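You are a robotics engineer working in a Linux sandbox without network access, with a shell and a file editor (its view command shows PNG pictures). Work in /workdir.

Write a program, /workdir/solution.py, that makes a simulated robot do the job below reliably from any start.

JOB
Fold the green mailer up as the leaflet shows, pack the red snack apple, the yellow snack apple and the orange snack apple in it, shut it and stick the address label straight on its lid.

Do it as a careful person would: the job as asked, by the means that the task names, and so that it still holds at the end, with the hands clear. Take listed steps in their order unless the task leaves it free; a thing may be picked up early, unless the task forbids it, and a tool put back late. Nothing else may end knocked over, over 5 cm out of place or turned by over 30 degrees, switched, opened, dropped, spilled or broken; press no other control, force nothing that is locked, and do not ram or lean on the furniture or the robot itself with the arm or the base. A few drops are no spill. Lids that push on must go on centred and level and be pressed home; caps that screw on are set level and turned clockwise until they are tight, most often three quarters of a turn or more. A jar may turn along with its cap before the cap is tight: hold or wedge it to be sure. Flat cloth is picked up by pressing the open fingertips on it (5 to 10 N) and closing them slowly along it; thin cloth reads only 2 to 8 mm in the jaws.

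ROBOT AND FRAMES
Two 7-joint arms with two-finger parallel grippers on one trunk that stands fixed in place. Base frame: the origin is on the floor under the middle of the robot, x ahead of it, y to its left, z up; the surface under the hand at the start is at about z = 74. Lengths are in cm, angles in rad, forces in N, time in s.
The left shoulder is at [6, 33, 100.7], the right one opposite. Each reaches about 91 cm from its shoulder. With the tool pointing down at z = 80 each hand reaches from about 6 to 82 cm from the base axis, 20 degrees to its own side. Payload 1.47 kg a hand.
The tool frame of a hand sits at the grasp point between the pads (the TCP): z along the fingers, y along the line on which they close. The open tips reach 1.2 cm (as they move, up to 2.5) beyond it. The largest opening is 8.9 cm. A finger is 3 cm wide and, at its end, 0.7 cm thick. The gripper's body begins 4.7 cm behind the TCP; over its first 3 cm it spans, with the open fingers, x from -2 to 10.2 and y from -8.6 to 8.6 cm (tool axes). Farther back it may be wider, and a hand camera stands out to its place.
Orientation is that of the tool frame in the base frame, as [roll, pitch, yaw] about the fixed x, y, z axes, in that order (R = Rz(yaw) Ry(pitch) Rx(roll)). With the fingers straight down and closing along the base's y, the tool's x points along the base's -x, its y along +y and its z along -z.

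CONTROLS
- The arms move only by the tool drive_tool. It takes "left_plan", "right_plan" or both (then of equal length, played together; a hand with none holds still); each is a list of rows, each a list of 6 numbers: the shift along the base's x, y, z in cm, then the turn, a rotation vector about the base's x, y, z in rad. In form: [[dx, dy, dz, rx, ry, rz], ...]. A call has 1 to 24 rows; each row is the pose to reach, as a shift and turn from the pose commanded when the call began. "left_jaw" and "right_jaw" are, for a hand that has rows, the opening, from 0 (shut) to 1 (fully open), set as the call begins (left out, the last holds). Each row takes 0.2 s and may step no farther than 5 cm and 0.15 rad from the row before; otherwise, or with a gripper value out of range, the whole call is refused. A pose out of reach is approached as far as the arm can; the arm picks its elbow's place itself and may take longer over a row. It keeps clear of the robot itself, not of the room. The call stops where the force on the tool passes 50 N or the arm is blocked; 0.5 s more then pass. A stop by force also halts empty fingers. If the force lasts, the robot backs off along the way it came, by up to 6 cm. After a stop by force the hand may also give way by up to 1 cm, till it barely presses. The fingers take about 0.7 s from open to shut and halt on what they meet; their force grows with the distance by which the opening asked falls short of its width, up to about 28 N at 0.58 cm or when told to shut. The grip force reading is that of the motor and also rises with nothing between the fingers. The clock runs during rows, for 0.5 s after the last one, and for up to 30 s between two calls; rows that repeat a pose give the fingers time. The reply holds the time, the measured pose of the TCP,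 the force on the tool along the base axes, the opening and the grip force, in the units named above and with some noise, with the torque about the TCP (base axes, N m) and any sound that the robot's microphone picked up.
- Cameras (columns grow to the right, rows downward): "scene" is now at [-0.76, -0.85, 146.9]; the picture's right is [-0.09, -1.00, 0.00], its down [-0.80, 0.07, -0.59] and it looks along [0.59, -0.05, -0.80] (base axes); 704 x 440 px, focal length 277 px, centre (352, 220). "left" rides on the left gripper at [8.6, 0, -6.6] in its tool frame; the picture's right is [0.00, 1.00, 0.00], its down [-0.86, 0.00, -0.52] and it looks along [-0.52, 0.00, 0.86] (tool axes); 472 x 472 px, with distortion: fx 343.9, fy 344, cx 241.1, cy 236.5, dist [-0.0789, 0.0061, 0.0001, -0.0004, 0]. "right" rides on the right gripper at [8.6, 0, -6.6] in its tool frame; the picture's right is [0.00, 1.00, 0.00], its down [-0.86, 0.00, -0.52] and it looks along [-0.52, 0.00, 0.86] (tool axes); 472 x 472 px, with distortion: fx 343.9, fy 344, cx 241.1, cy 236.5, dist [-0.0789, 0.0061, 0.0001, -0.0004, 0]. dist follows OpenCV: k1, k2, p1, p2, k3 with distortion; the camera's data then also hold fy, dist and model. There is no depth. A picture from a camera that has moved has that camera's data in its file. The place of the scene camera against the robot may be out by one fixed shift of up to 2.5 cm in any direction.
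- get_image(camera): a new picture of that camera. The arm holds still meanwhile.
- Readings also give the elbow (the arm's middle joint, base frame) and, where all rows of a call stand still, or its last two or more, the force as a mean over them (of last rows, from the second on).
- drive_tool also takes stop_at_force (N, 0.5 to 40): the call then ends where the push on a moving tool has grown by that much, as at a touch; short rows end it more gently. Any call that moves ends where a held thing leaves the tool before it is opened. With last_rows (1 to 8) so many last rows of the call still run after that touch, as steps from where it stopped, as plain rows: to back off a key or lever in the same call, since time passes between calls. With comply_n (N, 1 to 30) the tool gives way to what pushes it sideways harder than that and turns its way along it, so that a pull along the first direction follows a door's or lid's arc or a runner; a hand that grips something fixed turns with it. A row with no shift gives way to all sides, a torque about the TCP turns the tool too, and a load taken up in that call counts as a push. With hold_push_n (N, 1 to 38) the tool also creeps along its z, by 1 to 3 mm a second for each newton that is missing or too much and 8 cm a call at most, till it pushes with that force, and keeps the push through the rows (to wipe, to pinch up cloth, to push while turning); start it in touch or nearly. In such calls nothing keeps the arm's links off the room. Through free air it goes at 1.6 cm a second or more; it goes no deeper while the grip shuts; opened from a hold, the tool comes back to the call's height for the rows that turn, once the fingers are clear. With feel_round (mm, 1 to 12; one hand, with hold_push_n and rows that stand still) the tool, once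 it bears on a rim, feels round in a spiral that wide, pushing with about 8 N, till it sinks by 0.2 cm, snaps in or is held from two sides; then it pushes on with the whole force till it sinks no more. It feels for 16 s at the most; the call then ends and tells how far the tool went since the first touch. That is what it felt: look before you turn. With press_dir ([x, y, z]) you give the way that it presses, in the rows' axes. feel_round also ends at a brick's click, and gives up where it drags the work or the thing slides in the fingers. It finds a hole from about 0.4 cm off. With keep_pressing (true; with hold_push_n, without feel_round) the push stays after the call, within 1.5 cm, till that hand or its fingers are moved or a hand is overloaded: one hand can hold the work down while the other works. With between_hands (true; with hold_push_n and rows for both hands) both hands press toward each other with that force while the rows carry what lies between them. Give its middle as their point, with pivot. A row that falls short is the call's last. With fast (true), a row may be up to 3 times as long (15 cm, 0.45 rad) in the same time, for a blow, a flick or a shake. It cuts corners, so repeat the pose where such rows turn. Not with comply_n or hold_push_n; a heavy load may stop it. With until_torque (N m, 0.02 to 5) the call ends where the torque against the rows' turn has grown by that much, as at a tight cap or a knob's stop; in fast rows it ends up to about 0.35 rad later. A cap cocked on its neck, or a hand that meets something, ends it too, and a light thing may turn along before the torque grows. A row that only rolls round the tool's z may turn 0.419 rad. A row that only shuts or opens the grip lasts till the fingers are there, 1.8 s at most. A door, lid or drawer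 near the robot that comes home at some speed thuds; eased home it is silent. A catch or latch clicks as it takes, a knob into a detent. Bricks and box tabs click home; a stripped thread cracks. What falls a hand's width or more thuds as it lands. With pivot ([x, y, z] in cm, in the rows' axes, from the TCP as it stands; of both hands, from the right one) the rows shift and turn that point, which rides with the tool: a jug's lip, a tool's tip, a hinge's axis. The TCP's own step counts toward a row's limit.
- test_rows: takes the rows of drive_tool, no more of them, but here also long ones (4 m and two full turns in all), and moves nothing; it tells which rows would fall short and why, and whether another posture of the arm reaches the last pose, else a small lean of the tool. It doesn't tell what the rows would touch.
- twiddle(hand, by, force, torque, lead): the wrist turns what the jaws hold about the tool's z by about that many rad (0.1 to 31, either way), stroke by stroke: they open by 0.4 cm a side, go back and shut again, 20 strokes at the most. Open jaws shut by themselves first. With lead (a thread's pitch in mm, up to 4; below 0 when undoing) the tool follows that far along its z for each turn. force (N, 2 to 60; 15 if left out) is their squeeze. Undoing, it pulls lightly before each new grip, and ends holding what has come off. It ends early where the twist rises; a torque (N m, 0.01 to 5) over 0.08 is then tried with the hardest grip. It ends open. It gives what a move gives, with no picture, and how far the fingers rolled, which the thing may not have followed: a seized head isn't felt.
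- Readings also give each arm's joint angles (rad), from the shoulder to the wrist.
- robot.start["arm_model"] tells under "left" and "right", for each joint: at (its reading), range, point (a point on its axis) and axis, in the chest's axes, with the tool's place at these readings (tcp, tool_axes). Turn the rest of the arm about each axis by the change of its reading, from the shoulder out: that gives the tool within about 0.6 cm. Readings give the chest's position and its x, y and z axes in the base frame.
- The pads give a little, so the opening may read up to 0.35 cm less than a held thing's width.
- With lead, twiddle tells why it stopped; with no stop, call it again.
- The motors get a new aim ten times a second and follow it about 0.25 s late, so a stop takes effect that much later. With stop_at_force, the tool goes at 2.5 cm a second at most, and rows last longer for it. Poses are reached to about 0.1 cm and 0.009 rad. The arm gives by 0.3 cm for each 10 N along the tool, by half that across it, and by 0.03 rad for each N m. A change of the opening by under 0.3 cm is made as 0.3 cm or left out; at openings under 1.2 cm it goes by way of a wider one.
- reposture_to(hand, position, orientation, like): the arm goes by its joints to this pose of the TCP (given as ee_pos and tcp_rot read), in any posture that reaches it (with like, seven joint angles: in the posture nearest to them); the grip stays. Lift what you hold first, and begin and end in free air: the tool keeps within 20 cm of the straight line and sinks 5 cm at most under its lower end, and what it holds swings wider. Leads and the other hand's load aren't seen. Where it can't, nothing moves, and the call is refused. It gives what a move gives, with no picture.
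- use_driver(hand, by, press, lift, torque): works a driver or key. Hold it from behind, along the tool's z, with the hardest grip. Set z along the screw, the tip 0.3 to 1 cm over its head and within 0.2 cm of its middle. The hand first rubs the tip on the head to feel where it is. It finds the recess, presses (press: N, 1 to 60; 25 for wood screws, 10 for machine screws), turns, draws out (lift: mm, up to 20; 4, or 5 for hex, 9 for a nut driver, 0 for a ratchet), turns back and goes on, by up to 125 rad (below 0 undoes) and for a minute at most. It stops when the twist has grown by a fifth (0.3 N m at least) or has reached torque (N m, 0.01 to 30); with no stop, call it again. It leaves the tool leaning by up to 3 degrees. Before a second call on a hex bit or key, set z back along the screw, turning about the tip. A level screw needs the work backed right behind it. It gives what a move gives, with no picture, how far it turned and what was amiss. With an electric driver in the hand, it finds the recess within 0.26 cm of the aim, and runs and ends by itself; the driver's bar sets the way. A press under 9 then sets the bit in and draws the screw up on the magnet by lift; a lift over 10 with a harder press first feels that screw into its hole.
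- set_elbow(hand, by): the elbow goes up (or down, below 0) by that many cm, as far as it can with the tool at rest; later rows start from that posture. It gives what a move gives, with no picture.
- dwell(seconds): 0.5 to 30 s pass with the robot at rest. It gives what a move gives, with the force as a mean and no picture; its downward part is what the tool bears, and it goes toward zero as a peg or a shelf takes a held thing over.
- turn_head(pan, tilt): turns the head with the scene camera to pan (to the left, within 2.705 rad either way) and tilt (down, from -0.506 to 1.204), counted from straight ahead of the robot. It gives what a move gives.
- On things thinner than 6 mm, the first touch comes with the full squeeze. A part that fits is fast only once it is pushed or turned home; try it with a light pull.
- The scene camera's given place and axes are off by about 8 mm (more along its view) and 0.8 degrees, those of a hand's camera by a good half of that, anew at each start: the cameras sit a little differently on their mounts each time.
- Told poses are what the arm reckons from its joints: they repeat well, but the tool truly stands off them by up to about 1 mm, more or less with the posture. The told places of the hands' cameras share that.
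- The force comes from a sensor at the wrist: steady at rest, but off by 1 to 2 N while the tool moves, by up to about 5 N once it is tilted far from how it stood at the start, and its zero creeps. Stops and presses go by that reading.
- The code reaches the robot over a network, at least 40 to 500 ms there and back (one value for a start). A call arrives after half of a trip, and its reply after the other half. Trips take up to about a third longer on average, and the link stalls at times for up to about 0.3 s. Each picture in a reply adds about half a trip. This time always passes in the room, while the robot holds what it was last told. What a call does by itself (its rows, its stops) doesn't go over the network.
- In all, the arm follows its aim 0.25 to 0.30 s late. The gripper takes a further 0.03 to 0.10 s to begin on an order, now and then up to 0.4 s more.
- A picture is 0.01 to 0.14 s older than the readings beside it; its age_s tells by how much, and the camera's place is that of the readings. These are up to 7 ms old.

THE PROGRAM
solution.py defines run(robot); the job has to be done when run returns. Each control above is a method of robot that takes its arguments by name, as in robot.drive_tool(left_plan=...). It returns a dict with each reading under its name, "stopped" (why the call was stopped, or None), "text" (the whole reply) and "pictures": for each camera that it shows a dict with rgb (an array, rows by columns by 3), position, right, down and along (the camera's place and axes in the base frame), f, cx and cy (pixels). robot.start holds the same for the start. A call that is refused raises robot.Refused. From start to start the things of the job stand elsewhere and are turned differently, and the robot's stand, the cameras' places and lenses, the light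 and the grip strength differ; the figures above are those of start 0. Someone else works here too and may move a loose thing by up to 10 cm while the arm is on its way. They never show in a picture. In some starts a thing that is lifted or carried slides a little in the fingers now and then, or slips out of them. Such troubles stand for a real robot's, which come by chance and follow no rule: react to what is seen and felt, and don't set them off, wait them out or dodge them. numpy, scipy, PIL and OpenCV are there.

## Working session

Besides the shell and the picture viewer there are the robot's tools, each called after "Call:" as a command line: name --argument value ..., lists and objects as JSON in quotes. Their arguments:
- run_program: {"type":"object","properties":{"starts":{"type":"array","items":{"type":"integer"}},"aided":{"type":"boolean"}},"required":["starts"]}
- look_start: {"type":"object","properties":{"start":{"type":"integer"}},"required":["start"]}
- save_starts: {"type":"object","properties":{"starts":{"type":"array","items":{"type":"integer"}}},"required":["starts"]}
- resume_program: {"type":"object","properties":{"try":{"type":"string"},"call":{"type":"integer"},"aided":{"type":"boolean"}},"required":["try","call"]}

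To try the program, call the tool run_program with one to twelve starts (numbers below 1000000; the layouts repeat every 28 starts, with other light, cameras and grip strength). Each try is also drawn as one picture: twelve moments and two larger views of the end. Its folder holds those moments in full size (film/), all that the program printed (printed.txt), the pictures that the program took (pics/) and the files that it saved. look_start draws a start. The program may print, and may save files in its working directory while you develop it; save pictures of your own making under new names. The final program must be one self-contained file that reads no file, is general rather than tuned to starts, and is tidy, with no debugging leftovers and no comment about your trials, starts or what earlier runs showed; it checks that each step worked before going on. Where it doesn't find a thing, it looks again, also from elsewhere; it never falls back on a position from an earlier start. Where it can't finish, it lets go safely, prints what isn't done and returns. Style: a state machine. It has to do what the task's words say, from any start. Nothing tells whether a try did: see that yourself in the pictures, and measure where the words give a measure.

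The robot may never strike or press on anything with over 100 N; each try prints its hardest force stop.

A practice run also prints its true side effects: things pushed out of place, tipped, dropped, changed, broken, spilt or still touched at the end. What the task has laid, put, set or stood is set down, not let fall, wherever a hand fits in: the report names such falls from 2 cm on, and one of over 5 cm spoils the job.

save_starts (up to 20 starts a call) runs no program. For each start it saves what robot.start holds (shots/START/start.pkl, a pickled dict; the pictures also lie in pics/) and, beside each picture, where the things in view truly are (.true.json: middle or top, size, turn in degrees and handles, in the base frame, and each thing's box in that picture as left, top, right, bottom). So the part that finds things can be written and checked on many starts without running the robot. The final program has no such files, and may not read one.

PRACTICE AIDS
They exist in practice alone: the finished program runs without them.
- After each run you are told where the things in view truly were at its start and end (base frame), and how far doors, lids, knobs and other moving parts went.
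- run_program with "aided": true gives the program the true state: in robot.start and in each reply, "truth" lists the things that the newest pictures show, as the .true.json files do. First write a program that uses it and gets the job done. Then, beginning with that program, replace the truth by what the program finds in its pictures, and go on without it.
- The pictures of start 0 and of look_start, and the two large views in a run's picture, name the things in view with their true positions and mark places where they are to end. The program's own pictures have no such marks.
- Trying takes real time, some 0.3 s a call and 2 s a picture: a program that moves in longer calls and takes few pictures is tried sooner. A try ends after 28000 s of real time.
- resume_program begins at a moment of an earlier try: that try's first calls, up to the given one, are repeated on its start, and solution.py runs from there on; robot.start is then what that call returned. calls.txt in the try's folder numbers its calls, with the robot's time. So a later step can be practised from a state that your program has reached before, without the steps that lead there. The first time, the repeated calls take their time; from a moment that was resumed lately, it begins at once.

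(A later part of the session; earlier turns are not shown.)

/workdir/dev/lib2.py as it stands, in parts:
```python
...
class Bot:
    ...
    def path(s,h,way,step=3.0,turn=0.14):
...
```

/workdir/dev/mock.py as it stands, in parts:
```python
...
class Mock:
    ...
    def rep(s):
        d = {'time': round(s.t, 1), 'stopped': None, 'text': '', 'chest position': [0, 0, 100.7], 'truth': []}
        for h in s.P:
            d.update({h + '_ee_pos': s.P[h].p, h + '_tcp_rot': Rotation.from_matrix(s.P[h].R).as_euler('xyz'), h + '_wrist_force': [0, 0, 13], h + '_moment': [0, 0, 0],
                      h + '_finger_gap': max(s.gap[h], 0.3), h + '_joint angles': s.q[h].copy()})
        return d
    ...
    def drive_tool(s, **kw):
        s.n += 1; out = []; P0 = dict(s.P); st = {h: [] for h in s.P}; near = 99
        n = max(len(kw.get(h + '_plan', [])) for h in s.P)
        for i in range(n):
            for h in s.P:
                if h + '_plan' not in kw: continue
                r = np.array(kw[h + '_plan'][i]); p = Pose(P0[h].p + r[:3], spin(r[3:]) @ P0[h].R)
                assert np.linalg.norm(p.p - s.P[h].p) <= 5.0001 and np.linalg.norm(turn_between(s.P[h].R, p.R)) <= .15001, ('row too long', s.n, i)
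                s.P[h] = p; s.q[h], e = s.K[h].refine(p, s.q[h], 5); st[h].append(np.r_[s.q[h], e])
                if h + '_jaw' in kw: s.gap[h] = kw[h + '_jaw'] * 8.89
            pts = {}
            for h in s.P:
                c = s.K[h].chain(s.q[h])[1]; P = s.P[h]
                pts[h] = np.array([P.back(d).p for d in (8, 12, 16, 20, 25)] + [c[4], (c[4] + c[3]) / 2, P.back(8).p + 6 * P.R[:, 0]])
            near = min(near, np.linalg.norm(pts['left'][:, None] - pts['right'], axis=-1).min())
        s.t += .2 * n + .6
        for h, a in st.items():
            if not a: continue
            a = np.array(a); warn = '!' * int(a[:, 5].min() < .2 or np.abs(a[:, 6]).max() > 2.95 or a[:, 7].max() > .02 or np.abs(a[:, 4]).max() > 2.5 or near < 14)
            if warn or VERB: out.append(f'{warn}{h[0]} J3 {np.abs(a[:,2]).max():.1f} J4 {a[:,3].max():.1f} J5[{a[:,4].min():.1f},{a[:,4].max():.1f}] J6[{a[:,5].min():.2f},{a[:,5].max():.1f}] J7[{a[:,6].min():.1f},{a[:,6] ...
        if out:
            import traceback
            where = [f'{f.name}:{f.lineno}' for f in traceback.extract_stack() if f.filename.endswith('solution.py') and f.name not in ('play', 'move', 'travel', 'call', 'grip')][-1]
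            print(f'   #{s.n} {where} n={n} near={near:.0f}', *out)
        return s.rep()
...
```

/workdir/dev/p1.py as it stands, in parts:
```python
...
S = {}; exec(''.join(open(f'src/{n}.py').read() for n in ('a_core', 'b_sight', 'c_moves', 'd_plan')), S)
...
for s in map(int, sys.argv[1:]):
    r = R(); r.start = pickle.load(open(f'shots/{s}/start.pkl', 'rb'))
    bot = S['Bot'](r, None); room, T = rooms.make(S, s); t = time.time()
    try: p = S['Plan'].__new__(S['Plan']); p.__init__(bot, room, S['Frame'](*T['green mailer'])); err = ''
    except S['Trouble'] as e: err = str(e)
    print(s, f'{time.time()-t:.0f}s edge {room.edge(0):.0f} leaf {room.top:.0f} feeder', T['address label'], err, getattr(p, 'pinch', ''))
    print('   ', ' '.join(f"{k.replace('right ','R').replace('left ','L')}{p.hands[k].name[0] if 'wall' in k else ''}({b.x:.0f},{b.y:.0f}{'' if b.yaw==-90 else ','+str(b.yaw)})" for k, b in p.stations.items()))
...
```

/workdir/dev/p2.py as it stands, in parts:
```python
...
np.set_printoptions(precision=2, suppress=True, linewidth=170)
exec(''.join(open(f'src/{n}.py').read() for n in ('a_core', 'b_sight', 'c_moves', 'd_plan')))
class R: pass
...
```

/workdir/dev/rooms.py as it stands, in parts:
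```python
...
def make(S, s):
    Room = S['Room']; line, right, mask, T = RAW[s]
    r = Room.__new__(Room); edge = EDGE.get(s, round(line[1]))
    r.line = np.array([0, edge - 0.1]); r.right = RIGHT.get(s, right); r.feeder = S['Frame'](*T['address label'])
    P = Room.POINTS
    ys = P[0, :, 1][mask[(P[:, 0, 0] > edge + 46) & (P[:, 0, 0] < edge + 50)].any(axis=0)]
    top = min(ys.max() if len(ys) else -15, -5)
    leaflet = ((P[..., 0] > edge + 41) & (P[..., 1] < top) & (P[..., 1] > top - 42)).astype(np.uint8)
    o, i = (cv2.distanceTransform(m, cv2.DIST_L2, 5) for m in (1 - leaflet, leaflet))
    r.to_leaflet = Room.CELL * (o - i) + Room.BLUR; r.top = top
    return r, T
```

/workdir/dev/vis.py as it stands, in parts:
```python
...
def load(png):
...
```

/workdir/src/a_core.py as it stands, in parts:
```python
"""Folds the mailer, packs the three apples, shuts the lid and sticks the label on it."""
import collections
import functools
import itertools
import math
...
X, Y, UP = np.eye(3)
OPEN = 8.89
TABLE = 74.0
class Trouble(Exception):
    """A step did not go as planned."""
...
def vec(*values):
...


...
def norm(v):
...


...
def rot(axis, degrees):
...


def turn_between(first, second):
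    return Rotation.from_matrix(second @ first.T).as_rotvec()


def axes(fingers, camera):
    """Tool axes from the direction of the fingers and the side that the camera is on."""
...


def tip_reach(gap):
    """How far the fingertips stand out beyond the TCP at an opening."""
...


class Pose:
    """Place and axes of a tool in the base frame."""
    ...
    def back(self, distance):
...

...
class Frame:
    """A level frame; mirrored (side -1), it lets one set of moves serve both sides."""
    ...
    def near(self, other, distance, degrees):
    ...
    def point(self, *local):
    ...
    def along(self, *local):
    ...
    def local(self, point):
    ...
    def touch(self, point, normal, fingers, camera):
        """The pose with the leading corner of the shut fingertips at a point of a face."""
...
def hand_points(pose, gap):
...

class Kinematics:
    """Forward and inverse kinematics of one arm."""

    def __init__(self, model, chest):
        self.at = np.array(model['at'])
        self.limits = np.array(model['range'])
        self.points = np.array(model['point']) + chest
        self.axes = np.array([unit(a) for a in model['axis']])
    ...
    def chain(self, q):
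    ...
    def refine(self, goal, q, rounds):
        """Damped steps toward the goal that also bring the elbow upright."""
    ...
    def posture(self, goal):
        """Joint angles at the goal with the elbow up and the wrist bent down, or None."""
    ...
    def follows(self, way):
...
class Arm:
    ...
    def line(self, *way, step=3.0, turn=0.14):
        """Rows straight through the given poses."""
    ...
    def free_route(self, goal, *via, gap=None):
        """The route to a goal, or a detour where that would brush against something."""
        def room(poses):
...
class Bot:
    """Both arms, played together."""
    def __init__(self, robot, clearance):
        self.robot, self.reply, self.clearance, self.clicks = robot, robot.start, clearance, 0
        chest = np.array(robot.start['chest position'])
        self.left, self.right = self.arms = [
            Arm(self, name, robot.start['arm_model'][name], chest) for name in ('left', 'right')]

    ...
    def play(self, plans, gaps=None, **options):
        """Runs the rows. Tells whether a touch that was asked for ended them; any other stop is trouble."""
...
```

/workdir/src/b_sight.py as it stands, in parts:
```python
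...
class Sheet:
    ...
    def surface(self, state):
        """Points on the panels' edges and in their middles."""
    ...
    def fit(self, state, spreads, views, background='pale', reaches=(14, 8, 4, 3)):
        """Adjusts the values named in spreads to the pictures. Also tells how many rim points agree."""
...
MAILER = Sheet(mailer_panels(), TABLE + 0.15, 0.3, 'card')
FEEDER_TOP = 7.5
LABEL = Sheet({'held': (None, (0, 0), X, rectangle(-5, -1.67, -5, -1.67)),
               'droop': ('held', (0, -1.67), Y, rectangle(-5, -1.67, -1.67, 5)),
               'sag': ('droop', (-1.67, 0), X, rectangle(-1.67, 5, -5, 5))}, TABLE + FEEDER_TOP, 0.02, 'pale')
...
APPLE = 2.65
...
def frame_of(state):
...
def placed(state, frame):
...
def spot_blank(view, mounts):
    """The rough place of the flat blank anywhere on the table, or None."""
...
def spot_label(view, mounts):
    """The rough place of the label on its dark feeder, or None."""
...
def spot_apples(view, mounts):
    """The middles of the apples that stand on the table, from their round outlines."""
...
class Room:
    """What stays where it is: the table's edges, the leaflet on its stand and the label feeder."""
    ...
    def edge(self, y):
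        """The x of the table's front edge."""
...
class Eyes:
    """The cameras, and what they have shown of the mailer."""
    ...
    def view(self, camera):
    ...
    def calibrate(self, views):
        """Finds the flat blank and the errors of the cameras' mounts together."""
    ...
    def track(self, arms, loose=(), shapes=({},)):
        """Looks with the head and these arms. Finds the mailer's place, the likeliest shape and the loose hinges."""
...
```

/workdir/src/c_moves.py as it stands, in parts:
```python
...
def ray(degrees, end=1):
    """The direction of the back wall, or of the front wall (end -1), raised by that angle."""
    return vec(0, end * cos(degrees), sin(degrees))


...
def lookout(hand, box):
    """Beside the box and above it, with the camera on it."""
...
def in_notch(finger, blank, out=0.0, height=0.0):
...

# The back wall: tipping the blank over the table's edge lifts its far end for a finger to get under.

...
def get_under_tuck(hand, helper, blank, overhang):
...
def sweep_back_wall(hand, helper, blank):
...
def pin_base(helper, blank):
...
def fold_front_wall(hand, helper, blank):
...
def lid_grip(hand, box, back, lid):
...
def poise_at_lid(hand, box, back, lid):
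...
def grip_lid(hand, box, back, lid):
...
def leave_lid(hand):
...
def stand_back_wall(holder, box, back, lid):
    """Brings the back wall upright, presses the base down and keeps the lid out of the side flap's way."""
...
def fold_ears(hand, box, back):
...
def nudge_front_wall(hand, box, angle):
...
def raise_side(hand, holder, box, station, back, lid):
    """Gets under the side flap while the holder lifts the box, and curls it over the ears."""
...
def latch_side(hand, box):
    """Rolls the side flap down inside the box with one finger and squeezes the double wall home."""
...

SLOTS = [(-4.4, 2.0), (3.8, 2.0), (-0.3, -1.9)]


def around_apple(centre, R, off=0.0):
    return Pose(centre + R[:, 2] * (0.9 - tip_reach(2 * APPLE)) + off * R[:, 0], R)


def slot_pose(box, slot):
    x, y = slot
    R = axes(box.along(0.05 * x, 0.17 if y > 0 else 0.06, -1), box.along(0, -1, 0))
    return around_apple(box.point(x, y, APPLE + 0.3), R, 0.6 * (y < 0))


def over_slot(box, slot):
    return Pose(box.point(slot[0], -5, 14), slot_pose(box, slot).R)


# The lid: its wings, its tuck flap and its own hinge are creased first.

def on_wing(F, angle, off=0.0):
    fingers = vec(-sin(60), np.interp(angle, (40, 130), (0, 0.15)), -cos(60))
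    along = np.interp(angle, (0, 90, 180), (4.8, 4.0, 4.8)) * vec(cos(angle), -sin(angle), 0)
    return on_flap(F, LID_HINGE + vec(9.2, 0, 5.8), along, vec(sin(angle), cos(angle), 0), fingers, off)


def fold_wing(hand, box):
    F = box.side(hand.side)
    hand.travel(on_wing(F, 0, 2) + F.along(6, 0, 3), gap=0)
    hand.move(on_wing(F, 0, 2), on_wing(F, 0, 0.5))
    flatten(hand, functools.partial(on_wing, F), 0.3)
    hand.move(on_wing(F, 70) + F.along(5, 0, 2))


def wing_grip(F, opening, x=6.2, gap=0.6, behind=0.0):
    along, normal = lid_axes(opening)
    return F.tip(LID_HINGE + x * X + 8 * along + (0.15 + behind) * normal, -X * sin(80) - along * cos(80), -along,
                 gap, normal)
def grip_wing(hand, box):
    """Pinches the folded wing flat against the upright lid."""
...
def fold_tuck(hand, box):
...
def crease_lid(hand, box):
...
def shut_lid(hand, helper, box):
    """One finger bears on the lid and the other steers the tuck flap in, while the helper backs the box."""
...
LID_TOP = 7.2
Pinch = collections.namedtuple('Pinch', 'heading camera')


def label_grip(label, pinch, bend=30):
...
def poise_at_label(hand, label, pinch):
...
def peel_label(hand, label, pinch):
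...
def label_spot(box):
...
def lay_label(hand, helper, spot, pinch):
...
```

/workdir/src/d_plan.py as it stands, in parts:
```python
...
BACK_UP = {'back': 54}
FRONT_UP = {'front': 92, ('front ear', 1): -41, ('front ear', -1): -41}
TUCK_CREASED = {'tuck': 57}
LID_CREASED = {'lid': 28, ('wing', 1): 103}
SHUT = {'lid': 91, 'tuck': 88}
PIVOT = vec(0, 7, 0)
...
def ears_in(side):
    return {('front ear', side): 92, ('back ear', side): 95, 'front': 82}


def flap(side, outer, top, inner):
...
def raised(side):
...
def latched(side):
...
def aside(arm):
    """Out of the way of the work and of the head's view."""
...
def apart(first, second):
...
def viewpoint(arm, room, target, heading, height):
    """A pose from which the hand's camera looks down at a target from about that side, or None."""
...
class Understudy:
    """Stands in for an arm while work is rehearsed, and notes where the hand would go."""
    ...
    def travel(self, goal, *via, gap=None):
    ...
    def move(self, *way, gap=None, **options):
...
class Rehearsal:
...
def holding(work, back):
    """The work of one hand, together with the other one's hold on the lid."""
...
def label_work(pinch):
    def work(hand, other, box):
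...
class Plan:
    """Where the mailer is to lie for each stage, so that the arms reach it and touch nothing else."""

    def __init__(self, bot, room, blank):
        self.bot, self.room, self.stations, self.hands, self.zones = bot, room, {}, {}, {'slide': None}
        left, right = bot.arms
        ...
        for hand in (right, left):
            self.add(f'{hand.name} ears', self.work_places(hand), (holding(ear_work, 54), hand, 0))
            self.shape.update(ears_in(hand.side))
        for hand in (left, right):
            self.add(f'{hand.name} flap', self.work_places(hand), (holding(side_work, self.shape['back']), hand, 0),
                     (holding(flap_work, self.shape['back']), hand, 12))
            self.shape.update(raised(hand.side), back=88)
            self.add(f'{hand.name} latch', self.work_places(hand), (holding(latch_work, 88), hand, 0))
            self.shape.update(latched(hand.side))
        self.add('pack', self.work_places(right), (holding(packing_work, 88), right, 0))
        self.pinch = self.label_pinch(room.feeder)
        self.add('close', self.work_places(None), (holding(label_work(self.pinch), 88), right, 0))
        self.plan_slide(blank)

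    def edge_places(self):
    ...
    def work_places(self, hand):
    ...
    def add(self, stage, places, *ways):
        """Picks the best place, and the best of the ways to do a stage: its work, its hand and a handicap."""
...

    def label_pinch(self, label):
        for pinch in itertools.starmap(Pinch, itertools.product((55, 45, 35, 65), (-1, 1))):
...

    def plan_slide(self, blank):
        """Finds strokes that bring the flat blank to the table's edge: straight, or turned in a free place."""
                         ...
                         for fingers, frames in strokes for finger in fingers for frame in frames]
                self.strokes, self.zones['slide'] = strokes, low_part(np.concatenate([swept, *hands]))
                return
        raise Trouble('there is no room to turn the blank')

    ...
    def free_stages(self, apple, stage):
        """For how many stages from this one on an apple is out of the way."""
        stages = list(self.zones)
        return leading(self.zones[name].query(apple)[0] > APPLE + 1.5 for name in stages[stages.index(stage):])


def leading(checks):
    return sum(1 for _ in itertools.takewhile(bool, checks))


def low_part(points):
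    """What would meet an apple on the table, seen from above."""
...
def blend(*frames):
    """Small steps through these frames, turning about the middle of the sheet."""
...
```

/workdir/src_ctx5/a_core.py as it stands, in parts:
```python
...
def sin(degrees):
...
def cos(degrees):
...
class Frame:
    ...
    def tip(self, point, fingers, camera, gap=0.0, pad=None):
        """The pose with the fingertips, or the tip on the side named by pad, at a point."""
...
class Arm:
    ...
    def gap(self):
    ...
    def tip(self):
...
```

```bash
cd /workdir && python3 - <<'E'
p='src/d_plan.py'; s=open(p).read()
old=s[s.index("    def label_pinch(self, label):"):s.index("    def plan_slide(self, blank):")]
new='''    def pinch(self, label, box=None):
        """A way to pinch the label that the left arm reaches at the feeder, and also over the box."""
        for pinch in PINCHES:
            hand, helper = Understudy(self.bot.left), Understudy(self.bot.right)
            poise_at_label(hand, label, pinch)
            peel_label(hand, label, pinch)
            if box:
                lay_label(hand, helper, label_spot(box), pinch)
            if all(map(hand.kinematics.follows, hand.ways)):
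                return pinch
        raise Trouble('the label is out of reach')

'''
s=s.replace(old,new)
s=s.replace('''        self.pinch = self.label_pinch(room.feeder)
        self.add('close', self.work_places(None), (holding(label_work(self.pinch), 88), right, 0))
''','''        self.add('close', self.work_places(None), (holding(label_work(self.pinch(room.feeder)), 88), right, 0))
''')
s=s.replace('''def leading(checks):''','''    def parking_places(self, apple, others, stage):
        """Free places on the table, first those that are near and stay out of the way the longest."""
        places, shoulder = [], self.bot.right.shoulder[:2]
        for x, y in itertools.product(np.arange(5, 50, 2), np.arange(5, 110, 2)):
            place = vec(self.room.edge(apple[1]) + x, self.room.right + y)
            reach, stages = norm(place - shoulder), self.free_stages(place, stage)
            if (stages and 28 < reach < 70 and all(norm(place - other) > 8 for other in others)
                    and self.room.clearance(vec(*place, TABLE + APPLE)[None]) > 6):
                crowded = max(0, 7 - min(x, y)) + max(0, reach - 60) + max(0, 7 - self.zones[stage].query(place)[0])
                places.append((norm(place - apple) + 4 * crowded - 30 * stages, place))
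        return [place for _, place in sorted(places, key=lambda choice: choice[0])]


def leading(checks):''').replace("stages[stages.index(stage):])\n\n\n    def","stages[stages.index(stage):])\n\n    def")
open(p,'w').write(s)

p='src/c_moves.py'; s=open(p).read()
s=s.replace('''Pinch = collections.namedtuple('Pinch', 'heading camera')
''','''Pinch = collections.namedtuple('Pinch', 'heading camera')
PINCHES = [Pinch(55, 1), Pinch(65, 1), Pinch(45, 1), Pinch(75, 1), Pinch(55, -1), Pinch(45, -1), Pinch(35, 1)]
''')
s=s.replace('''# The back wall: tipping''','''def together(bot, fingers, way, step=3.0, **options):
    """Moves both fingers through a list of (blank, out, height)."""
    return bot.play({finger.arm: finger.arm.line(*[in_notch(finger, *place) for place in way], step=step)
                     for finger in fingers}, **options)


def poise_at_notches(bot, fingers, blank):
    bot.travel({finger.arm: finger.arm.free_route(in_notch(finger, blank, 0.8, 9), gap=0) for finger in fingers}, 0)


def steer_blank(bot, fingers, way):
    together(bot, fingers, [(way[0], 0.8, 2)])
    if together(bot, fingers, [(way[0], 0.8, 0.15)], step=0.4, stop_at_force=8):
        raise Trouble('a finger met something beside the blank')
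    together(bot, fingers, [(way[0], 0.7, 0), (way[0], 0, 0)], step=0.5)
    together(bot, fingers, [(frame, 0, 0) for frame in way[1:]], step=5)
    together(bot, fingers, [(way[-1], 0.8, 0)], step=0.7)
    together(bot, fingers, [(way[-1], 0.8, 9)])


# The back wall: tipping''')
old=s[s.index("def around_apple("):s.index("def slot_pose(")]
new='''def around_apple(centre, R, off=0.0):
    return Pose(centre + R[:, 2] * (0.9 - tip_reach(2 * APPLE)) + off * R[:, 0], R)


def apple_grips(arm, apple, tool, off=0.0, leans=(0, 10, 20, 30)):
    """Poses round an apple on the table, with the tool's tilt kept as far as may be."""
    centre = vec(*apple, TABLE + APPLE)
    away = centre - arm.shoulder
    twist = math.degrees(math.atan2(-away[1], -away[0]) - math.atan2(tool[1, 0], tool[0, 0]))
    for lean, heading in itertools.product(leans, (*range(60, 301, 30), 30, 330)):
        yield around_apple(centre, rot(np.cross(away, UP), lean) @ rot(UP, twist - arm.side * heading) @ tool, off)


def take_apple(hand, grip):
    hand.move(grip.back(6))
    if hand.move(grip, step=0.5, stop_at_force=7):
        raise Trouble('a finger came down on the apple')
    hand.grip(0)
    hand.move(grip + 1.5 * UP, grip + 11 * UP)


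def set_apple_down(hand, put, start, play):
    """Lowers the apple till it stands, and opens the jaws by that much play."""
    hand.move(put.back(start))
    hand.move(put.back(1), put + -0.3 * UP, step=0.4, stop_at_force=4)
    if hand.pose.p[2] > put.p[2] + 2:
        hand.move(put.back(9))
        raise Trouble('something is under the apple')
    hand.grip(min(OPEN, hand.gap + play))
    hand.move(put.back(7.5))


'''
s=s.replace(old,new)
s=s.replace('''def slot_pose(box, slot):
    x, y = slot
    R = axes(box.along(0.05 * x, 0.17 if y > 0 else 0.06, -1), box.along(0, -1, 0))
    return around_apple(box.point(x, y, APPLE + 0.3), R, 0.6 * (y < 0))
''','''def slot_pose(box, slot):
    x, y, off = slot
    R = axes(box.along(0.05 * x, 0.17 if y > 0 else 0.06, -1), box.along(0, -1, 0))
    return around_apple(box.point(x, y, APPLE + 0.3), R, off)
''').replace("SLOTS = [(-4.4, 2.0), (3.8, 2.0), (-0.3, -1.9)]","SLOTS = [(-4.4, 2.0, 0.0), (3.8, 2.0, 0.0), (-0.3, -1.9, 0.6)]")
open(p,'w').write(s)
E
cat > src/e_job.py <<'E'


# ---------------------------------------------------------------- the job

class Job:
    """The state machine. Each state does one step, checks it and names the next state."""

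    TRIES = 4

    def __init__(self, robot):
        self.robot, self.bot, self.eyes = robot, Bot(robot, self.clearance), Eyes(robot)
        self.left, self.right = self.bot.arms
        self.room = self.plan = None
        self.holder = self.hold_at = None
        self.apples, self.packed, self.load, self.pinch = [], 0, None, None
        self.states = {
            'survey': self.survey, 'slide': self.slide, 'back wall': self.back_wall, 'front wall': self.front_wall,
            'right ears': lambda: self.ears(self.right, 'left ears'),
            'left ears': lambda: self.ears(self.left, 'left side'),
            'left side': lambda: self.side(self.left, 'right side'),
            'right side': lambda: self.side(self.right, 'pack'),
            'pack': self.pack, 'right wing': self.right_wing, 'left wing': self.left_wing, 'tuck': self.tuck,
            'crease': self.crease, 'shut': self.shut, 'peel': self.peel, 'stick': self.stick}

    def run(self):
        state, failures = 'survey', collections.Counter()
        while state:
            try:
                state = self.states[state]()
            except (Trouble, self.robot.Refused) as trouble:
                print(f'{state}: {trouble}')
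                failures[state] += 1
                self.back_off()
                if failures[state] == self.TRIES:
                    names = list(self.states)
                    print('Not done:', ', '.join(names[names.index(state):]))
                    return
        print('The mailer is folded, packed, shut and labelled.')

    # Moving about and looking.

    def clearance(self, arm, points):
        """How near points of this arm's hand come to anything that is known."""
        other = self.bot.other(arm)
        gaps = [apart(points, hand_points(other.pose, other.gap)) - 5]
        gaps += [apart(points, [(*apple, TABLE + APPLE)]) - APPLE for apple in self.apples]
        if self.room:
            gaps += [self.room.clearance(points), apart(points, MAILER.surface(self.eyes.state))]
        return min(gaps)

    def stand_aside(self, *arms):
        for arm in arms or self.bot.arms:
            if arm is self.holder:
                self.let_go()
            if norm(arm.aim.p - aside(arm).p) > 2:
                arm.travel(aside(arm))

    def look(self, hand, loose=(), shapes=({},)):
        lookout(hand, self.eyes.box)
        return self.eyes.track([hand], loose, shapes)

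    def approach(self, poise, arms, loose=()):
        """Goes to poses near the mailer and looks, till the mailer lies where it was expected."""
        for _ in range(3):
            expected = self.eyes.box
            poise(expected)
            if self.eyes.track(arms, loose).near(expected, 1.5, 5):
                return self.eyes.box
        raise Trouble('the mailer does not stay in its place')

    def expect(self, hinge, low, high):
        if not low <= self.eyes.state[hinge] <= high:
            raise Trouble(f'{hinge} stands at {self.eyes.state[hinge]:.0f} degrees')

    def back_off(self):
        """Lets go of the mailer, sets a carried apple down and takes both hands away."""
        for arm in sorted(self.bot.arms, key=lambda arm: arm is self.holder):
            with contextlib.suppress(Trouble, self.robot.Refused):
                if arm is self.holder:
                    self.let_go()
                elif arm.pose.p[2] < TABLE + 22 and norm(arm.aim.p - aside(arm).p) > 2:
                    if 0.1 < arm.gap < 2:
                        arm.grip(4)
                    arm.move(arm.aim.back(8), arm.aim.back(10) + 4 * UP)
        with contextlib.suppress(Trouble, self.robot.Refused):
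            if self.load:
                self.park('pack' if self.eyes.state['outer', 1] else 'slide')
        with contextlib.suppress(Trouble, self.robot.Refused):
            self.stand_aside()
            if self.plan:
                self.eyes.track([])
                self.find_apples()

    # Holding the mailer by its lid.

    def hold(self, arm, station):
        state = self.eyes.state
        if self.holder is not arm:
            self.stand_aside(*[self.holder] * bool(self.holder))
            box = self.approach(lambda box: poise_at_lid(arm, box, state['back'], state['lid']), [arm], ['back'])
            self.holder, self.hold_at = arm, (box, self.eyes.state['back'], self.eyes.state['lid'])
            grip_lid(arm, *self.hold_at)
            if not 0.12 < arm.gap < 0.6:
                raise Trouble('the lid is not between the fingers')
        if not station.near(self.hold_at[0], 3, 8):
            self.stand_aside(self.bot.other(arm))
        self.hold_at = (station, *self.hold_at[1:])
        arm.move(lid_grip(arm, *self.hold_at), step=1.5)
        self.eyes.state = placed(self.eyes.state, station)

    def let_go(self):
        arm, self.holder = self.holder, None
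        if self.hold_at and arm.gap < 0.6:
            arm.move(lid_grip(arm, *self.hold_at), step=1)
        leave_lid(arm)

    def ready(self, stage, loose=()):
        """Makes room for a stage, brings the mailer there by its lid and looks at it."""
        hand = self.plan.hands[stage]
        self.clear_way(stage)
        self.hold(self.bot.other(hand), self.plan.stations[stage])
        return self.look(hand, loose)

    # Handling the apples.

    def loose_apples(self, view):
        box = self.eyes.box
        return [apple for apple in spot_apples(view, self.eyes.state) if not self.packed or (
            np.abs(box.local((*apple, 0))[:2]) > (11, 7)).any()]

    def find_apples(self):
        """Looks for the apples that are not packed: with the head, and then with the hands."""
        self.stand_aside(self.right)
        self.apples = self.loose_apples(self.eyes.view('scene'))
        for arm, (x, y) in itertools.product((self.right, self.left), ((12, -45), (32, -40), (32, -12), (8, -15))):
            if len(self.apples) + self.packed >= 3:
                return
            pose = viewpoint(arm, self.room, vec(self.room.edge(0) + x, y * arm.side, TABLE), 130, 30)
            if pose:
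                self.stand_aside()
                arm.travel(pose, gap=OPEN)
                self.apples += [apple for apple in self.loose_apples(self.eyes.view(arm.name))
                                if all(norm(apple - known) > 4 for known in self.apples)]
        if len(self.apples) + self.packed < 3:
            raise Trouble('an apple is missing')

    def reachable(self, arm, poses):
        """The first of these poses at an apple that the arm reaches from above without touching anything."""
        return next((pose for pose in poses if self.clearance(arm, np.concatenate(
            [hand_points(pose.back(distance), OPEN) for distance in (0, 2, 5)])[:, :]) > 0.8
            and arm.kinematics.follows([pose + 11 * UP, pose.back(6), pose])), None)

    def pick(self, apple, tool, off=0.0):
        self.apples = [other for other in self.apples if other is not apple]
        for _ in range(3):
            arm, grip = next(((arm, grip) for arm in (self.right, self.left) if (
                grip := self.reachable(arm, apple_grips(arm, apple, tool, off)))), (None, None))
            if not grip:
                raise Trouble('an apple is out of reach')
            if arm is self.holder:
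                self.let_go()
            arm.travel(grip + 11 * UP, gap=OPEN)
            seen = [place for place in self.loose_apples(self.eyes.view(arm.name))
                    if all(norm(place - other) > 3 for other in self.apples)]
            if not seen:
                raise Trouble('an apple is not where it was')
            place = min(seen, key=lambda place: norm(place - apple))
            shift, apple = vec(*(place - apple), 0), place
            if norm(shift) < 2:
                self.load = arm, grip.R
                take_apple(arm, grip + shift)
                return self.check_load()
        raise Trouble('an apple does not stay in its place')

    def check_load(self):
        arm = self.load[0]
        if not 4.3 < arm.gap < 6.3:
            self.load = None
            raise Trouble('there is no apple in the hand')
        return arm

    def park(self, stage):
        arm, tool = self.check_load(), self.load[1]
        for place in self.plan.parking_places(arm.pose.p[:2], self.apples, stage)[:60]:
            put = self.reachable(arm, apple_grips(arm, place, tool, leans=[0]))
            if put:
                arm.travel(put + 9 * UP)
                set_apple_down(self.check_load(), put, 2.5, 2.5)
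                self.load, self.apples = None, self.apples + [place]
                arm.move(put + 11 * UP)
                return
        raise Trouble('there is no place to park an apple')

    def clear_way(self, stage):
        """Parks the apples that stand where a stage needs room."""
        while blocking := [apple for apple in self.apples if not self.plan.free_stages(apple, stage)]:
            self.pick(min(blocking, key=lambda apple: apple[1]), axes(-UP, X))
            self.park(stage)

    # The states.

    def survey(self):
        """Finds everything, and the errors of the cameras, and plans the work."""
        self.stand_aside()
        for pan, tilt in ((None, None), (-0.1, 0.9), (0.3, 0.8), (-0.4, 0.8)):
            if tilt:
                self.robot.turn_head(pan=pan, tilt=tilt)
            views = [self.eyes.view('scene')]
            blank, label = spot_blank(views[0], self.eyes.state), spot_label(views[0], self.eyes.state)
            if blank and label:
                break
        else:
            raise Trouble('the blank or the label is not in sight')
        self.eyes.state.update(blank)
        self.room = Room(views[0], self.eyes.state, label, spot_apples(views[0], self.eyes.state))
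        for arm in self.bot.arms:
            for heading, height in ((205, 27), (320, 20), (80, 27)):
                if pose := viewpoint(arm, self.room, self.eyes.box.point(*PIVOT), heading, height):
                    arm.travel(pose, gap=OPEN)
                    views.append(self.eyes.view(arm.name))
            self.stand_aside(arm)
        self.eyes.calibrate(views)
        label = spot_label(views[0], self.eyes.state) or label
        self.room = Room(views[0], self.eyes.state, label, spot_apples(views[0], self.eyes.state))
        self.find_apples()
        self.plan = Plan(self.bot, self.room)
        return 'slide'

    def slide(self):
        """Brings the flat blank to the table's edge, with its lid away from the robot."""
        strokes = self.plan.slide(self.eyes.box)
        self.clear_way('slide')
        for fingers, way in strokes:
            self.stand_aside()
            blank = self.approach(functools.partial(poise_at_notches, self.bot, fingers), self.bot.arms)
            if not blank.near(way[0], 3, 8):
                raise Trouble('the blank is not where it should be')
            steer_blank(self.bot, fingers, blend(blank, way[1]) + way[2:])
            self.eyes.state = placed(self.eyes.state, way[-1])
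            self.eyes.track(self.bot.arms)
        if not self.eyes.box.near(self.plan.stations['back wall'], 1.5, 4):
            raise Trouble('the blank did not follow the fingers')
        return 'back wall'

    def back_wall(self):
        hand = self.plan.hands['back wall']
        helper = self.bot.other(hand)
        self.clear_way('back wall')
        blank = self.approach(functools.partial(poise_at_tuck, hand, helper), [helper])
        if not blank.near(self.plan.stations['back wall'], 2, 6):
            return 'slide'
        get_under_tuck(hand, helper, blank, 12.8 + self.room.edge(blank.y) - blank.x)
        sweep_back_wall(hand, helper, blank)
        self.eyes.track([helper], ['back'], [BACK_UP, {'back': 25}, {'back': 0}])
        self.expect('back', 40, 75)
        return 'front wall'

    def front_wall(self):
        hand, station = self.plan.hands['front wall'], self.plan.stations['front wall']
        helper = self.bot.other(hand)
        self.clear_way('front wall')
        if not self.eyes.box.near(station, 2.5, 6):
            self.hold(hand, station)
            self.let_go()
        lookout(hand, self.eyes.box)
        pin_base(helper, self.eyes.track([hand]))
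        fold_front_wall(hand, helper, self.eyes.track([hand]))
        self.look(hand, ['front'], [FRONT_UP, {'front': 60}, {'front': 0}])
        self.expect('front', 78, 110)
        return 'right ears'

    def ears(self, hand, following):
        box = self.ready(f'{hand.name} ears')
        fold_ears(hand, box, self.hold_at[1])
        done, ears = ears_in(hand.side), [('front ear', hand.side), ('back ear', hand.side)]
        self.look(hand, ['front'], [done, {**done, ears[0]: -41}, {**done, ears[1]: 0}])
        for ear in ears:
            self.expect(ear, 80, 105)
        return following

    def side(self, hand, following):
        """Raises a side flap over the ears and latches it inside."""
        holder = self.bot.other(hand)
        box = self.ready(f'{hand.name} flap', ['front'])
        for _ in range(2):
            if self.eyes.state['front'] < 84:
                nudge_front_wall(hand, box, 86)
                box = self.look(hand, ['front'], [{'front': 86}])
        raise_side(hand, holder, box, *self.hold_at)
        self.hold_at = (self.hold_at[0], 89, 2)
        self.eyes.state.update(back=88, lid=3)
        box = self.look(hand, [('outer', hand.side), ('top', hand.side)], [raised(hand.side), flap(hand.side, 0, 0, 0)])
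        self.expect(('outer', hand.side), 35, 75)
        if not self.plan.stations[f'{hand.name} latch'].near(self.hold_at[0], 0.1, 0.1):
            self.ready(f'{hand.name} latch')
            stand_back_wall(holder, *self.hold_at)
            box = self.eyes.track([hand])
        latch_side(hand, box)
        self.look(hand, ['front'], [latched(hand.side), flap(hand.side, 52, 59, 39), raised(hand.side)])
        self.expect(('outer', hand.side), 85, 95)
        return following

    def pack(self):
        if not self.apples:
            return 'right wing'
        box, slot = self.ready('pack'), SLOTS[self.packed]
        arm = self.pick(min(self.apples, key=lambda apple: norm(apple - box.origin[:2])),
                        slot_pose(box, slot).R, slot[2])
        arm.travel(over_slot(box, slot))
        box = self.eyes.track([])
        set_apple_down(self.check_load(), slot_pose(box, slot), 7.5, 0.7)
        self.load, self.packed = None, self.packed + 1
        arm.move(over_slot(box, slot))
        self.eyes.view(arm.name)
        return 'pack'

    def right_wing(self):
        fold_wing(self.right, self.ready('close'))
        self.look(self.right, (), [{('wing', 1): 95}, {('wing', 1): 45}, {('wing', 1): 0}])
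        self.expect(('wing', 1), 80, 110)
        return 'left wing'

    def hold_wing(self):
        """Hands the mailer over to the right hand, which holds the lid together with its wing."""
        if self.holder is not self.right:
            grip_wing(self.right, self.look(self.right))
            if self.holder:
                self.let_go()
            self.holder, self.hold_at = self.right, None
            self.eyes.state['wing', 1] = 172
            if not 0.4 < self.right.gap < 1.2:
                raise Trouble('the wing is not between the fingers')

    def left_wing(self):
        self.hold_wing()
        fold_wing(self.left, self.look(self.left))
        self.look(self.left, (), [{('wing', -1): 94}, {('wing', -1): 45}, {('wing', -1): 0}])
        self.expect(('wing', -1), 80, 110)
        return 'tuck'

    def tuck(self):
        self.hold_wing()
        fold_tuck(self.left, self.look(self.left))
        self.look(self.left, ['tuck'], [TUCK_CREASED, {'tuck': 30}, {'tuck': 0}])
        self.expect('tuck', 40, 80)
        return 'crease'

    def crease(self):
        self.hold_wing()
        crease_lid(self.right, self.look(self.left))
        self.holder = None
        self.eyes.state.update(LID_CREASED)
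        self.look(self.right, ['lid'], [LID_CREASED, {'lid': 0}])
        self.expect('lid', 15, 60)
        return 'shut'

    def shut(self):
        lookout(self.left, self.eyes.box)
        shut_lid(self.right, self.left, self.look(self.right))
        self.look(self.right, ['lid'], [SHUT, {'lid': 50, 'tuck': 50}, {'lid': 33, 'tuck': 60}])
        self.expect('lid', 86, 96)
        return 'peel'

    def peel(self):
        self.stand_aside(self.left)
        label = self.find_label()
        self.pinch = self.plan.pinch(label, self.eyes.box)
        poise_at_label(self.left, label, self.pinch)
        self.eyes.view('scene'), self.eyes.view('left')
        peel_label(self.left, label, self.pinch)
        self.eyes.view('scene'), self.eyes.view('left')
        return 'stick'

    def find_label(self):
        views = [self.eyes.view('scene')]
        label = spot_label(views[0], self.eyes.state)
        if not label:
            raise Trouble('the label is not in sight')
        self.room.feeder = frame_of(label)
        if pose := viewpoint(self.left, self.room, self.room.feeder.point(0, 0, FEEDER_TOP), 230, 17):
            self.left.travel(pose, gap=OPEN)
            views.append(self.eyes.view('left'))
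        state, count = LABEL.fit({**self.eyes.state, **label}, {'x': 1, 'y': 1, 'yaw': 4}, views, 'dark')
        if count < 15:
            raise Trouble('the label does not look as expected')
        self.room.feeder = frame_of(state)
        return self.room.feeder

    def stick(self):
        lay_label(self.left, self.right, label_spot(self.look(self.right)), self.pinch)
        self.look(self.right)
        self.stand_aside()
        return None


def run(robot):
    Job(robot).run()
E
python3 - <<'E'
p='/workdir/src/d_plan.py'; s=open(p).read()
s=s.replace("def __init__(self, bot, room, blank):\n        self.bot, self.room, self.stations","def __init__(self, bot, room):\n        self.bot, self.room, self.stations")
s=s.replace("        self.plan_slide(blank)\n","")
s=s.replace("def plan_slide(self, blank):","def slide(self, blank):")
s=s.replace("""                self.strokes, self.zones['slide'] = strokes, low_part(np.concatenate([swept, *hands]))
                return
""","""                self.zones['slide'] = low_part(np.concatenate([swept, *hands]))
                return strokes
""")
open(p,'w').write(s)
p='/workdir/src/a_core.py'; s=open(p).read()
s=s.replace("import collections\n","import collections\nimport contextlib\n")
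open(p,'w').write(s)
p='/workdir/dev/p1.py'; s=open(p).read()
s=s.replace("p.__init__(bot, room, S['Frame'](*T['green mailer'])); err","p.__init__(bot, room); p.strokes = p.slide(S['Frame'](*T['green mailer'])); err").replace("getattr(p, 'pinch', '')","p.pinch(room.feeder)")
open(p,'w').write(s)
E
cat > dev/b.sh <<'E'
#!/bin/bash
# dev/b.sh [extra dev files]  builds solution.py
cd /workdir; cat src/a_core.py src/b_sight.py src/c_moves.py src/d_plan.py src/e_job.py "$@" > solution.py; python3 -m py_compile solution.py; wc -l solution.py; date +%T
E
dev/b.sh
```

```text
1910 solution.py
13:44:15
```

```bash
cd /workdir && cat > dev/mock2.py <<'E'
# whole-job kinematic mock: python3 dev/mock2.py [-v] starts...
import sys, time, pickle, traceback, collections; sys.path.insert(0, 'dev')
import rooms, numpy as np
from scipy.spatial.transform import Rotation
np.set_printoptions(precision=1, suppress=True, linewidth=170)
SRC = ''.join(open(f'src/{n}.py').read() for n in ('a_core', 'b_sight', 'c_moves', 'd_plan', 'e_job'))
VERB = '-v' in sys.argv
def one(s):
    S = {}; exec(compile(SRC, 'sol', 'exec'), S)
    Pose, spin, tb, hp, apart = S['Pose'], S['spin'], S['turn_between'], S['hand_points'], S['apart']
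    room, T = rooms.make(S, s); st = pickle.load(open(f'shots/{s}/start.pkl', 'rb')); H = ('left', 'right')
    apples = [np.array(a[:2]) for a in T['A']]; warns = collections.OrderedDict(); times = collections.OrderedDict()
    class Mock:
        class Refused(Exception): pass
        def __init__(m):
            m.start = st; m.K = {h: S['Kinematics'](st['arm_model'][h], np.array(st['chest position'])) for h in H}
            m.P = {h: Pose(st[h + '_ee_pos'], Rotation.from_euler('xyz', st[h + '_tcp_rot']).as_matrix()) for h in H}
            m.q = {h: np.array(st[h + '_joint angles']) for h in H}; m.gap = {h: 8.89 for h in H}; m.t = 0; m.n = 0; m.pics = 0; m.held = {}
        def rep(m):
            d = {'time': round(m.t, 1), 'stopped': None, 'text': ''}
            for h in H: d.update({h + '_ee_pos': m.P[h].p, h + '_tcp_rot': Rotation.from_matrix(m.P[h].R).as_euler('xyz'), h + '_wrist_force': [0, 0, 0], h + '_finger_gap': m.gap[h], h + '_joint angles': m.q[h].copy()})
            return d
        def dwell(m, seconds): return m.rep()
        def drive_tool(m, **kw):
            m.n += 1; P0 = dict(m.P); names = [f.name for f in traceback.extract_stack() if f.filename == 'sol']
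            where = '/'.join(n for n in names if n not in ('run', 'play', 'move', '<lambda>', 'grip', 'approach', 'ready', 'together'))
            if 'bear' in names: return m.rep()
            n = max(len(kw.get(h + '_plan', [])) for h in H); assert n <= 24
            def warn(k, v): 
                key = (where, k); warns[key] = min(warns.get(key, 99), v)
            for h in H:
                if h + '_jaw' in kw:
                    g = kw[h + '_jaw'] * 8.89
                    if g == 0:
                        if 'take_apple' in names:
                            i = int(np.argmin([np.linalg.norm(a - m.P[h].p[:2]) for a in apples])); m.held[h] = m.P[h].R.T @ (np.r_[apples.pop(i), 76.65] - m.P[h].p); g = 5.2
                        elif 'grip_lid' in names: g = .3
                        elif 'grip_wing' in names: g = .69
                        elif 'latch_side' in names: g = .93
                    elif h in m.held:
                        a = (m.P[h].p + m.P[h].R @ m.held.pop(h))[:2]
                        if 'park' in names: apples.append(a); print('     parked', a) if VERB else 0; m.parks = getattr(m, 'parks', 0) + 1
                    m.gap[h] = g
            for i in range(n):
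                for h in H:
                    if h + '_plan' not in kw: continue
                    r = np.array(kw[h + '_plan'][i]); p = Pose(P0[h].p + r[:3], spin(r[3:]) @ P0[h].R)
                    assert np.linalg.norm(p.p - m.P[h].p) <= 5.0001 and np.linalg.norm(tb(m.P[h].R, p.R)) <= .15001, ('row too long', where, i)
                    m.P[h] = p; q, e = m.K[h].refine(p, m.q[h], 5); m.q[h] = q
                    if e > .02: warn(h[0] + ' IK', -e)
                    if q[5] < .1: warn(h[0] + ' J6', q[5])
                    if abs(q[6]) > 2.98: warn(h[0] + ' J7', -abs(q[6]))
                    if abs(q[4]) > 2.9: warn(h[0] + ' J5', -abs(q[4]))
                    pts = hp(p, m.gap[h])
                    c = room.clearance(pts)
                    if c < .8 and 'peel_label' not in names: warn(h[0] + ' room', c)
                    if 'travel' in names and job.room:
                        c = apart(pts, S['MAILER'].surface(job.eyes.state))
                        if c < 1.8: warn(h[0] + ' mailer', c)
                    if apples and 'take_apple' not in names and 'set_apple_down' not in names and 'park' != names[-3]:
                        c = apart(pts, [(*a, 76.65) for a in apples]) - 2.65
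                        if c < .7: warn(h[0] + ' apple', c)
                    low = pts[pts[:, 0] > room.edge(0) - .5]
                    if len(low) and low[:, 2].min() < 73.6: warn(h[0] + ' table', low[:, 2].min() - 74)
                c = apart(*(hp(m.P[h], m.gap[h]) for h in H))
                if c < 4: warn('hands', c)
                seg = {h: (lambda c: np.r_[np.linspace(c[3], c[4], 8), np.linspace(c[4], c[6], 4), np.linspace(c[6], m.P[h].back(8).p, 4)])(m.K[h].chain(m.q[h])[1]) for h in H}
                c = apart(*seg.values())
                if c < 14: warn('arms', c)
            dt = .2 * n * (2 if 'stop_at_force' in kw else 1) + .8; m.t += dt; times[names[2] if names[2] != '<lambda>' else names[3]] = times.get(names[2] if names[2] != '<lambda>' else names[3], 0) + dt
            return m.rep()
    m = Mock(); E = S['Eyes']
    class V: pass
    def view(self, c): m.pics += 1; return V()
    def track(self, arms, loose=(), shapes=({},)): m.pics += 1 + len(arms); self.state = {**self.state, **shapes[0]}; return self.box
    E.view, E.track, E.calibrate = view, track, lambda self, v: None
    S['spot_blank'] = lambda v, st: dict(zip(('x', 'y', 'yaw'), T['green mailer']))
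    S['spot_label'] = lambda v, st: dict(zip(('x', 'y', 'yaw'), T['address label']))
    S['spot_apples'] = lambda v, st: [a.copy() for a in apples]
    S['Room'] = lambda *a: room; S['LABEL'].fit = lambda st, *a: (st, 99)
    job = S['Job'](m); t = time.time(); job.TRIES = 1; job.back_off = lambda: None
    job.run()
    print(f'== {s}: sim {m.t:.0f}s calls {m.n} pics {m.pics} parks {getattr(m,"parks",0)} cpu {time.time()-t:.0f}s', {k: round(v) for k, v in times.items()} if VERB else '')
    for (w, k), v in warns.items(): print(f'     {w}: {k} {v:.2f}')
for s in sys.argv[1:]:
    if s != '-v': one(int(s))
E
python3 dev/mock2.py -v 7
```

```text
     parked [ 66.9 -28.2]
     parked [ 52.9 -42.2]
The mailer is folded, packed, shut and labelled.
== 7: sim 794s calls 350 pics 101 parks 2 cpu 13s {'stand_aside': 36, 'travel': 31, 'clear_way': 23, 'approach': 11, 'steer_blank': 11, 'get_under_tuck': 9, 'sweep_back_wall': 18, 'lookout': 9, 'pin_base': 8, 'fold_front_wall': 30, 'look': 29, 'ears': 123, 'side': 154, 'ready': 30, 'pick': 48, 'set_apple_down': 39, 'move': 4, 'fold_wing': 27, 'hold_wing': 14, 'fold_tuck': 10, 'crease_lid': 10, 'shut_lid': 28, 'find_label': 3, 'poise_at_label': 10, 'peel_label': 10, 'lay_label': 67}
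     front_wall/fold_front_wall: hands 1.89
     front_wall/fold_front_wall: arms 12.00
     pack/set_apple_down: hands 3.31
     shut/shut_lid: hands 3.88
     shut/look/lookout/travel/travel: r mailer 1.34
     stick/stand_aside/travel/travel: l IK -0.25
```

```bash
cd /workdir && cat > dev/p5.py <<'E'
exec(open('dev/p2.py').read().split("if __name__")[0])
F = Frame(40, 0, -90)
def on_wall(angle, x=3.2): return FRONT_HINGE + x * X + 5.4 * ray(angle, -1) + 0.15 * ray(angle - 90, -1)
for pinf, pinp in (((-.6, 0, -1), (-.5, 4.3, .3)), ((-.8, 0, -1), (-.5, 4.3, .3)), ((-.8, 0, -1), (0, 4.3, .3))):
  pin = F.touch(pinp, UP, pinf, X); G = F.side(-1); hp = hand_points(pin, 0)
  print(pinf, pinp, bot.right.kinematics.posture(pin))
  for s in (-.25, -.1, 0):
    f = vec(s, sin(18), -cos(18))
    print('  ramp', s, [round(apart(hp, hand_points(G.tip(on_wall(a) - 1.5 * axes(f, Y)[:, 0], f, Y), 0)), 1) for a in (55, 75, 90, 100, 115)])
  print('  over', [round(apart(hp, hand_points(G.touch(on_wall(a) - .7 * Y, UP, (-.55, 0, -1), X), 0)), 1) for a in (55, 90, 120, 150, 173)])
E
python3 dev/p5.py
```

```text
(-0.6, 0, -1) (-0.5, 4.3, 0.3) [0.64 0.38 0.01 2.25 1.21 0.45 1.12]
  ramp -0.25 [np.float64(6.6), np.float64(6.0), np.float64(5.6), np.float64(5.3), np.float64(4.6)]
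  ramp -0.1 [np.float64(5.6), np.float64(4.7), np.float64(4.3), np.float64(4.2), np.float64(3.3)]
  ramp 0 [np.float64(4.7), np.float64(3.9), np.float64(3.4), np.float64(3.2), np.float64(2.6)]
  over [np.float64(7.1), np.float64(5.5), np.float64(4.0), np.float64(2.3), np.float64(2.2)]
(-0.8, 0, -1) (-0.5, 4.3, 0.3) [0.58 0.39 0.   2.26 1.44 0.55 0.86]
  ramp -0.25 [np.float64(8.1), np.float64(7.6), np.float64(7.4), np.float64(6.6), np.float64(5.6)]
  ramp -0.1 [np.float64(7.0), np.float64(6.3), np.float64(6.0), np.float64(5.7), np.float64(5.0)]
  ramp 0 [np.float64(6.2), np.float64(5.4), np.float64(5.1), np.float64(4.9), np.float64(4.1)]
  over [np.float64(8.2), np.float64(6.5), np.float64(4.1), np.float64(2.9), np.float64(2.7)]
(-0.8, 0, -1) (0, 4.3, 0.3) [0.57 0.38 0.   2.27 1.43 0.56 0.85]
  ramp -0.25 [np.float64(8.5), np.float64(8.1), np.float64(7.6), np.float64(6.8), np.float64(5.9)]
  ramp -0.1 [np.float64(7.3), np.float64(6.8), np.float64(6.5), np.float64(6.1), np.float64(5.4)]
  ramp 0 [np.float64(6.5), np.float64(5.9), np.float64(5.5), np.float64(5.3), np.float64(4.5)]
  over [np.float64(8.5), np.float64(6.8), np.float64(4.3), np.float64(3.4), np.float64(3.2)]
```

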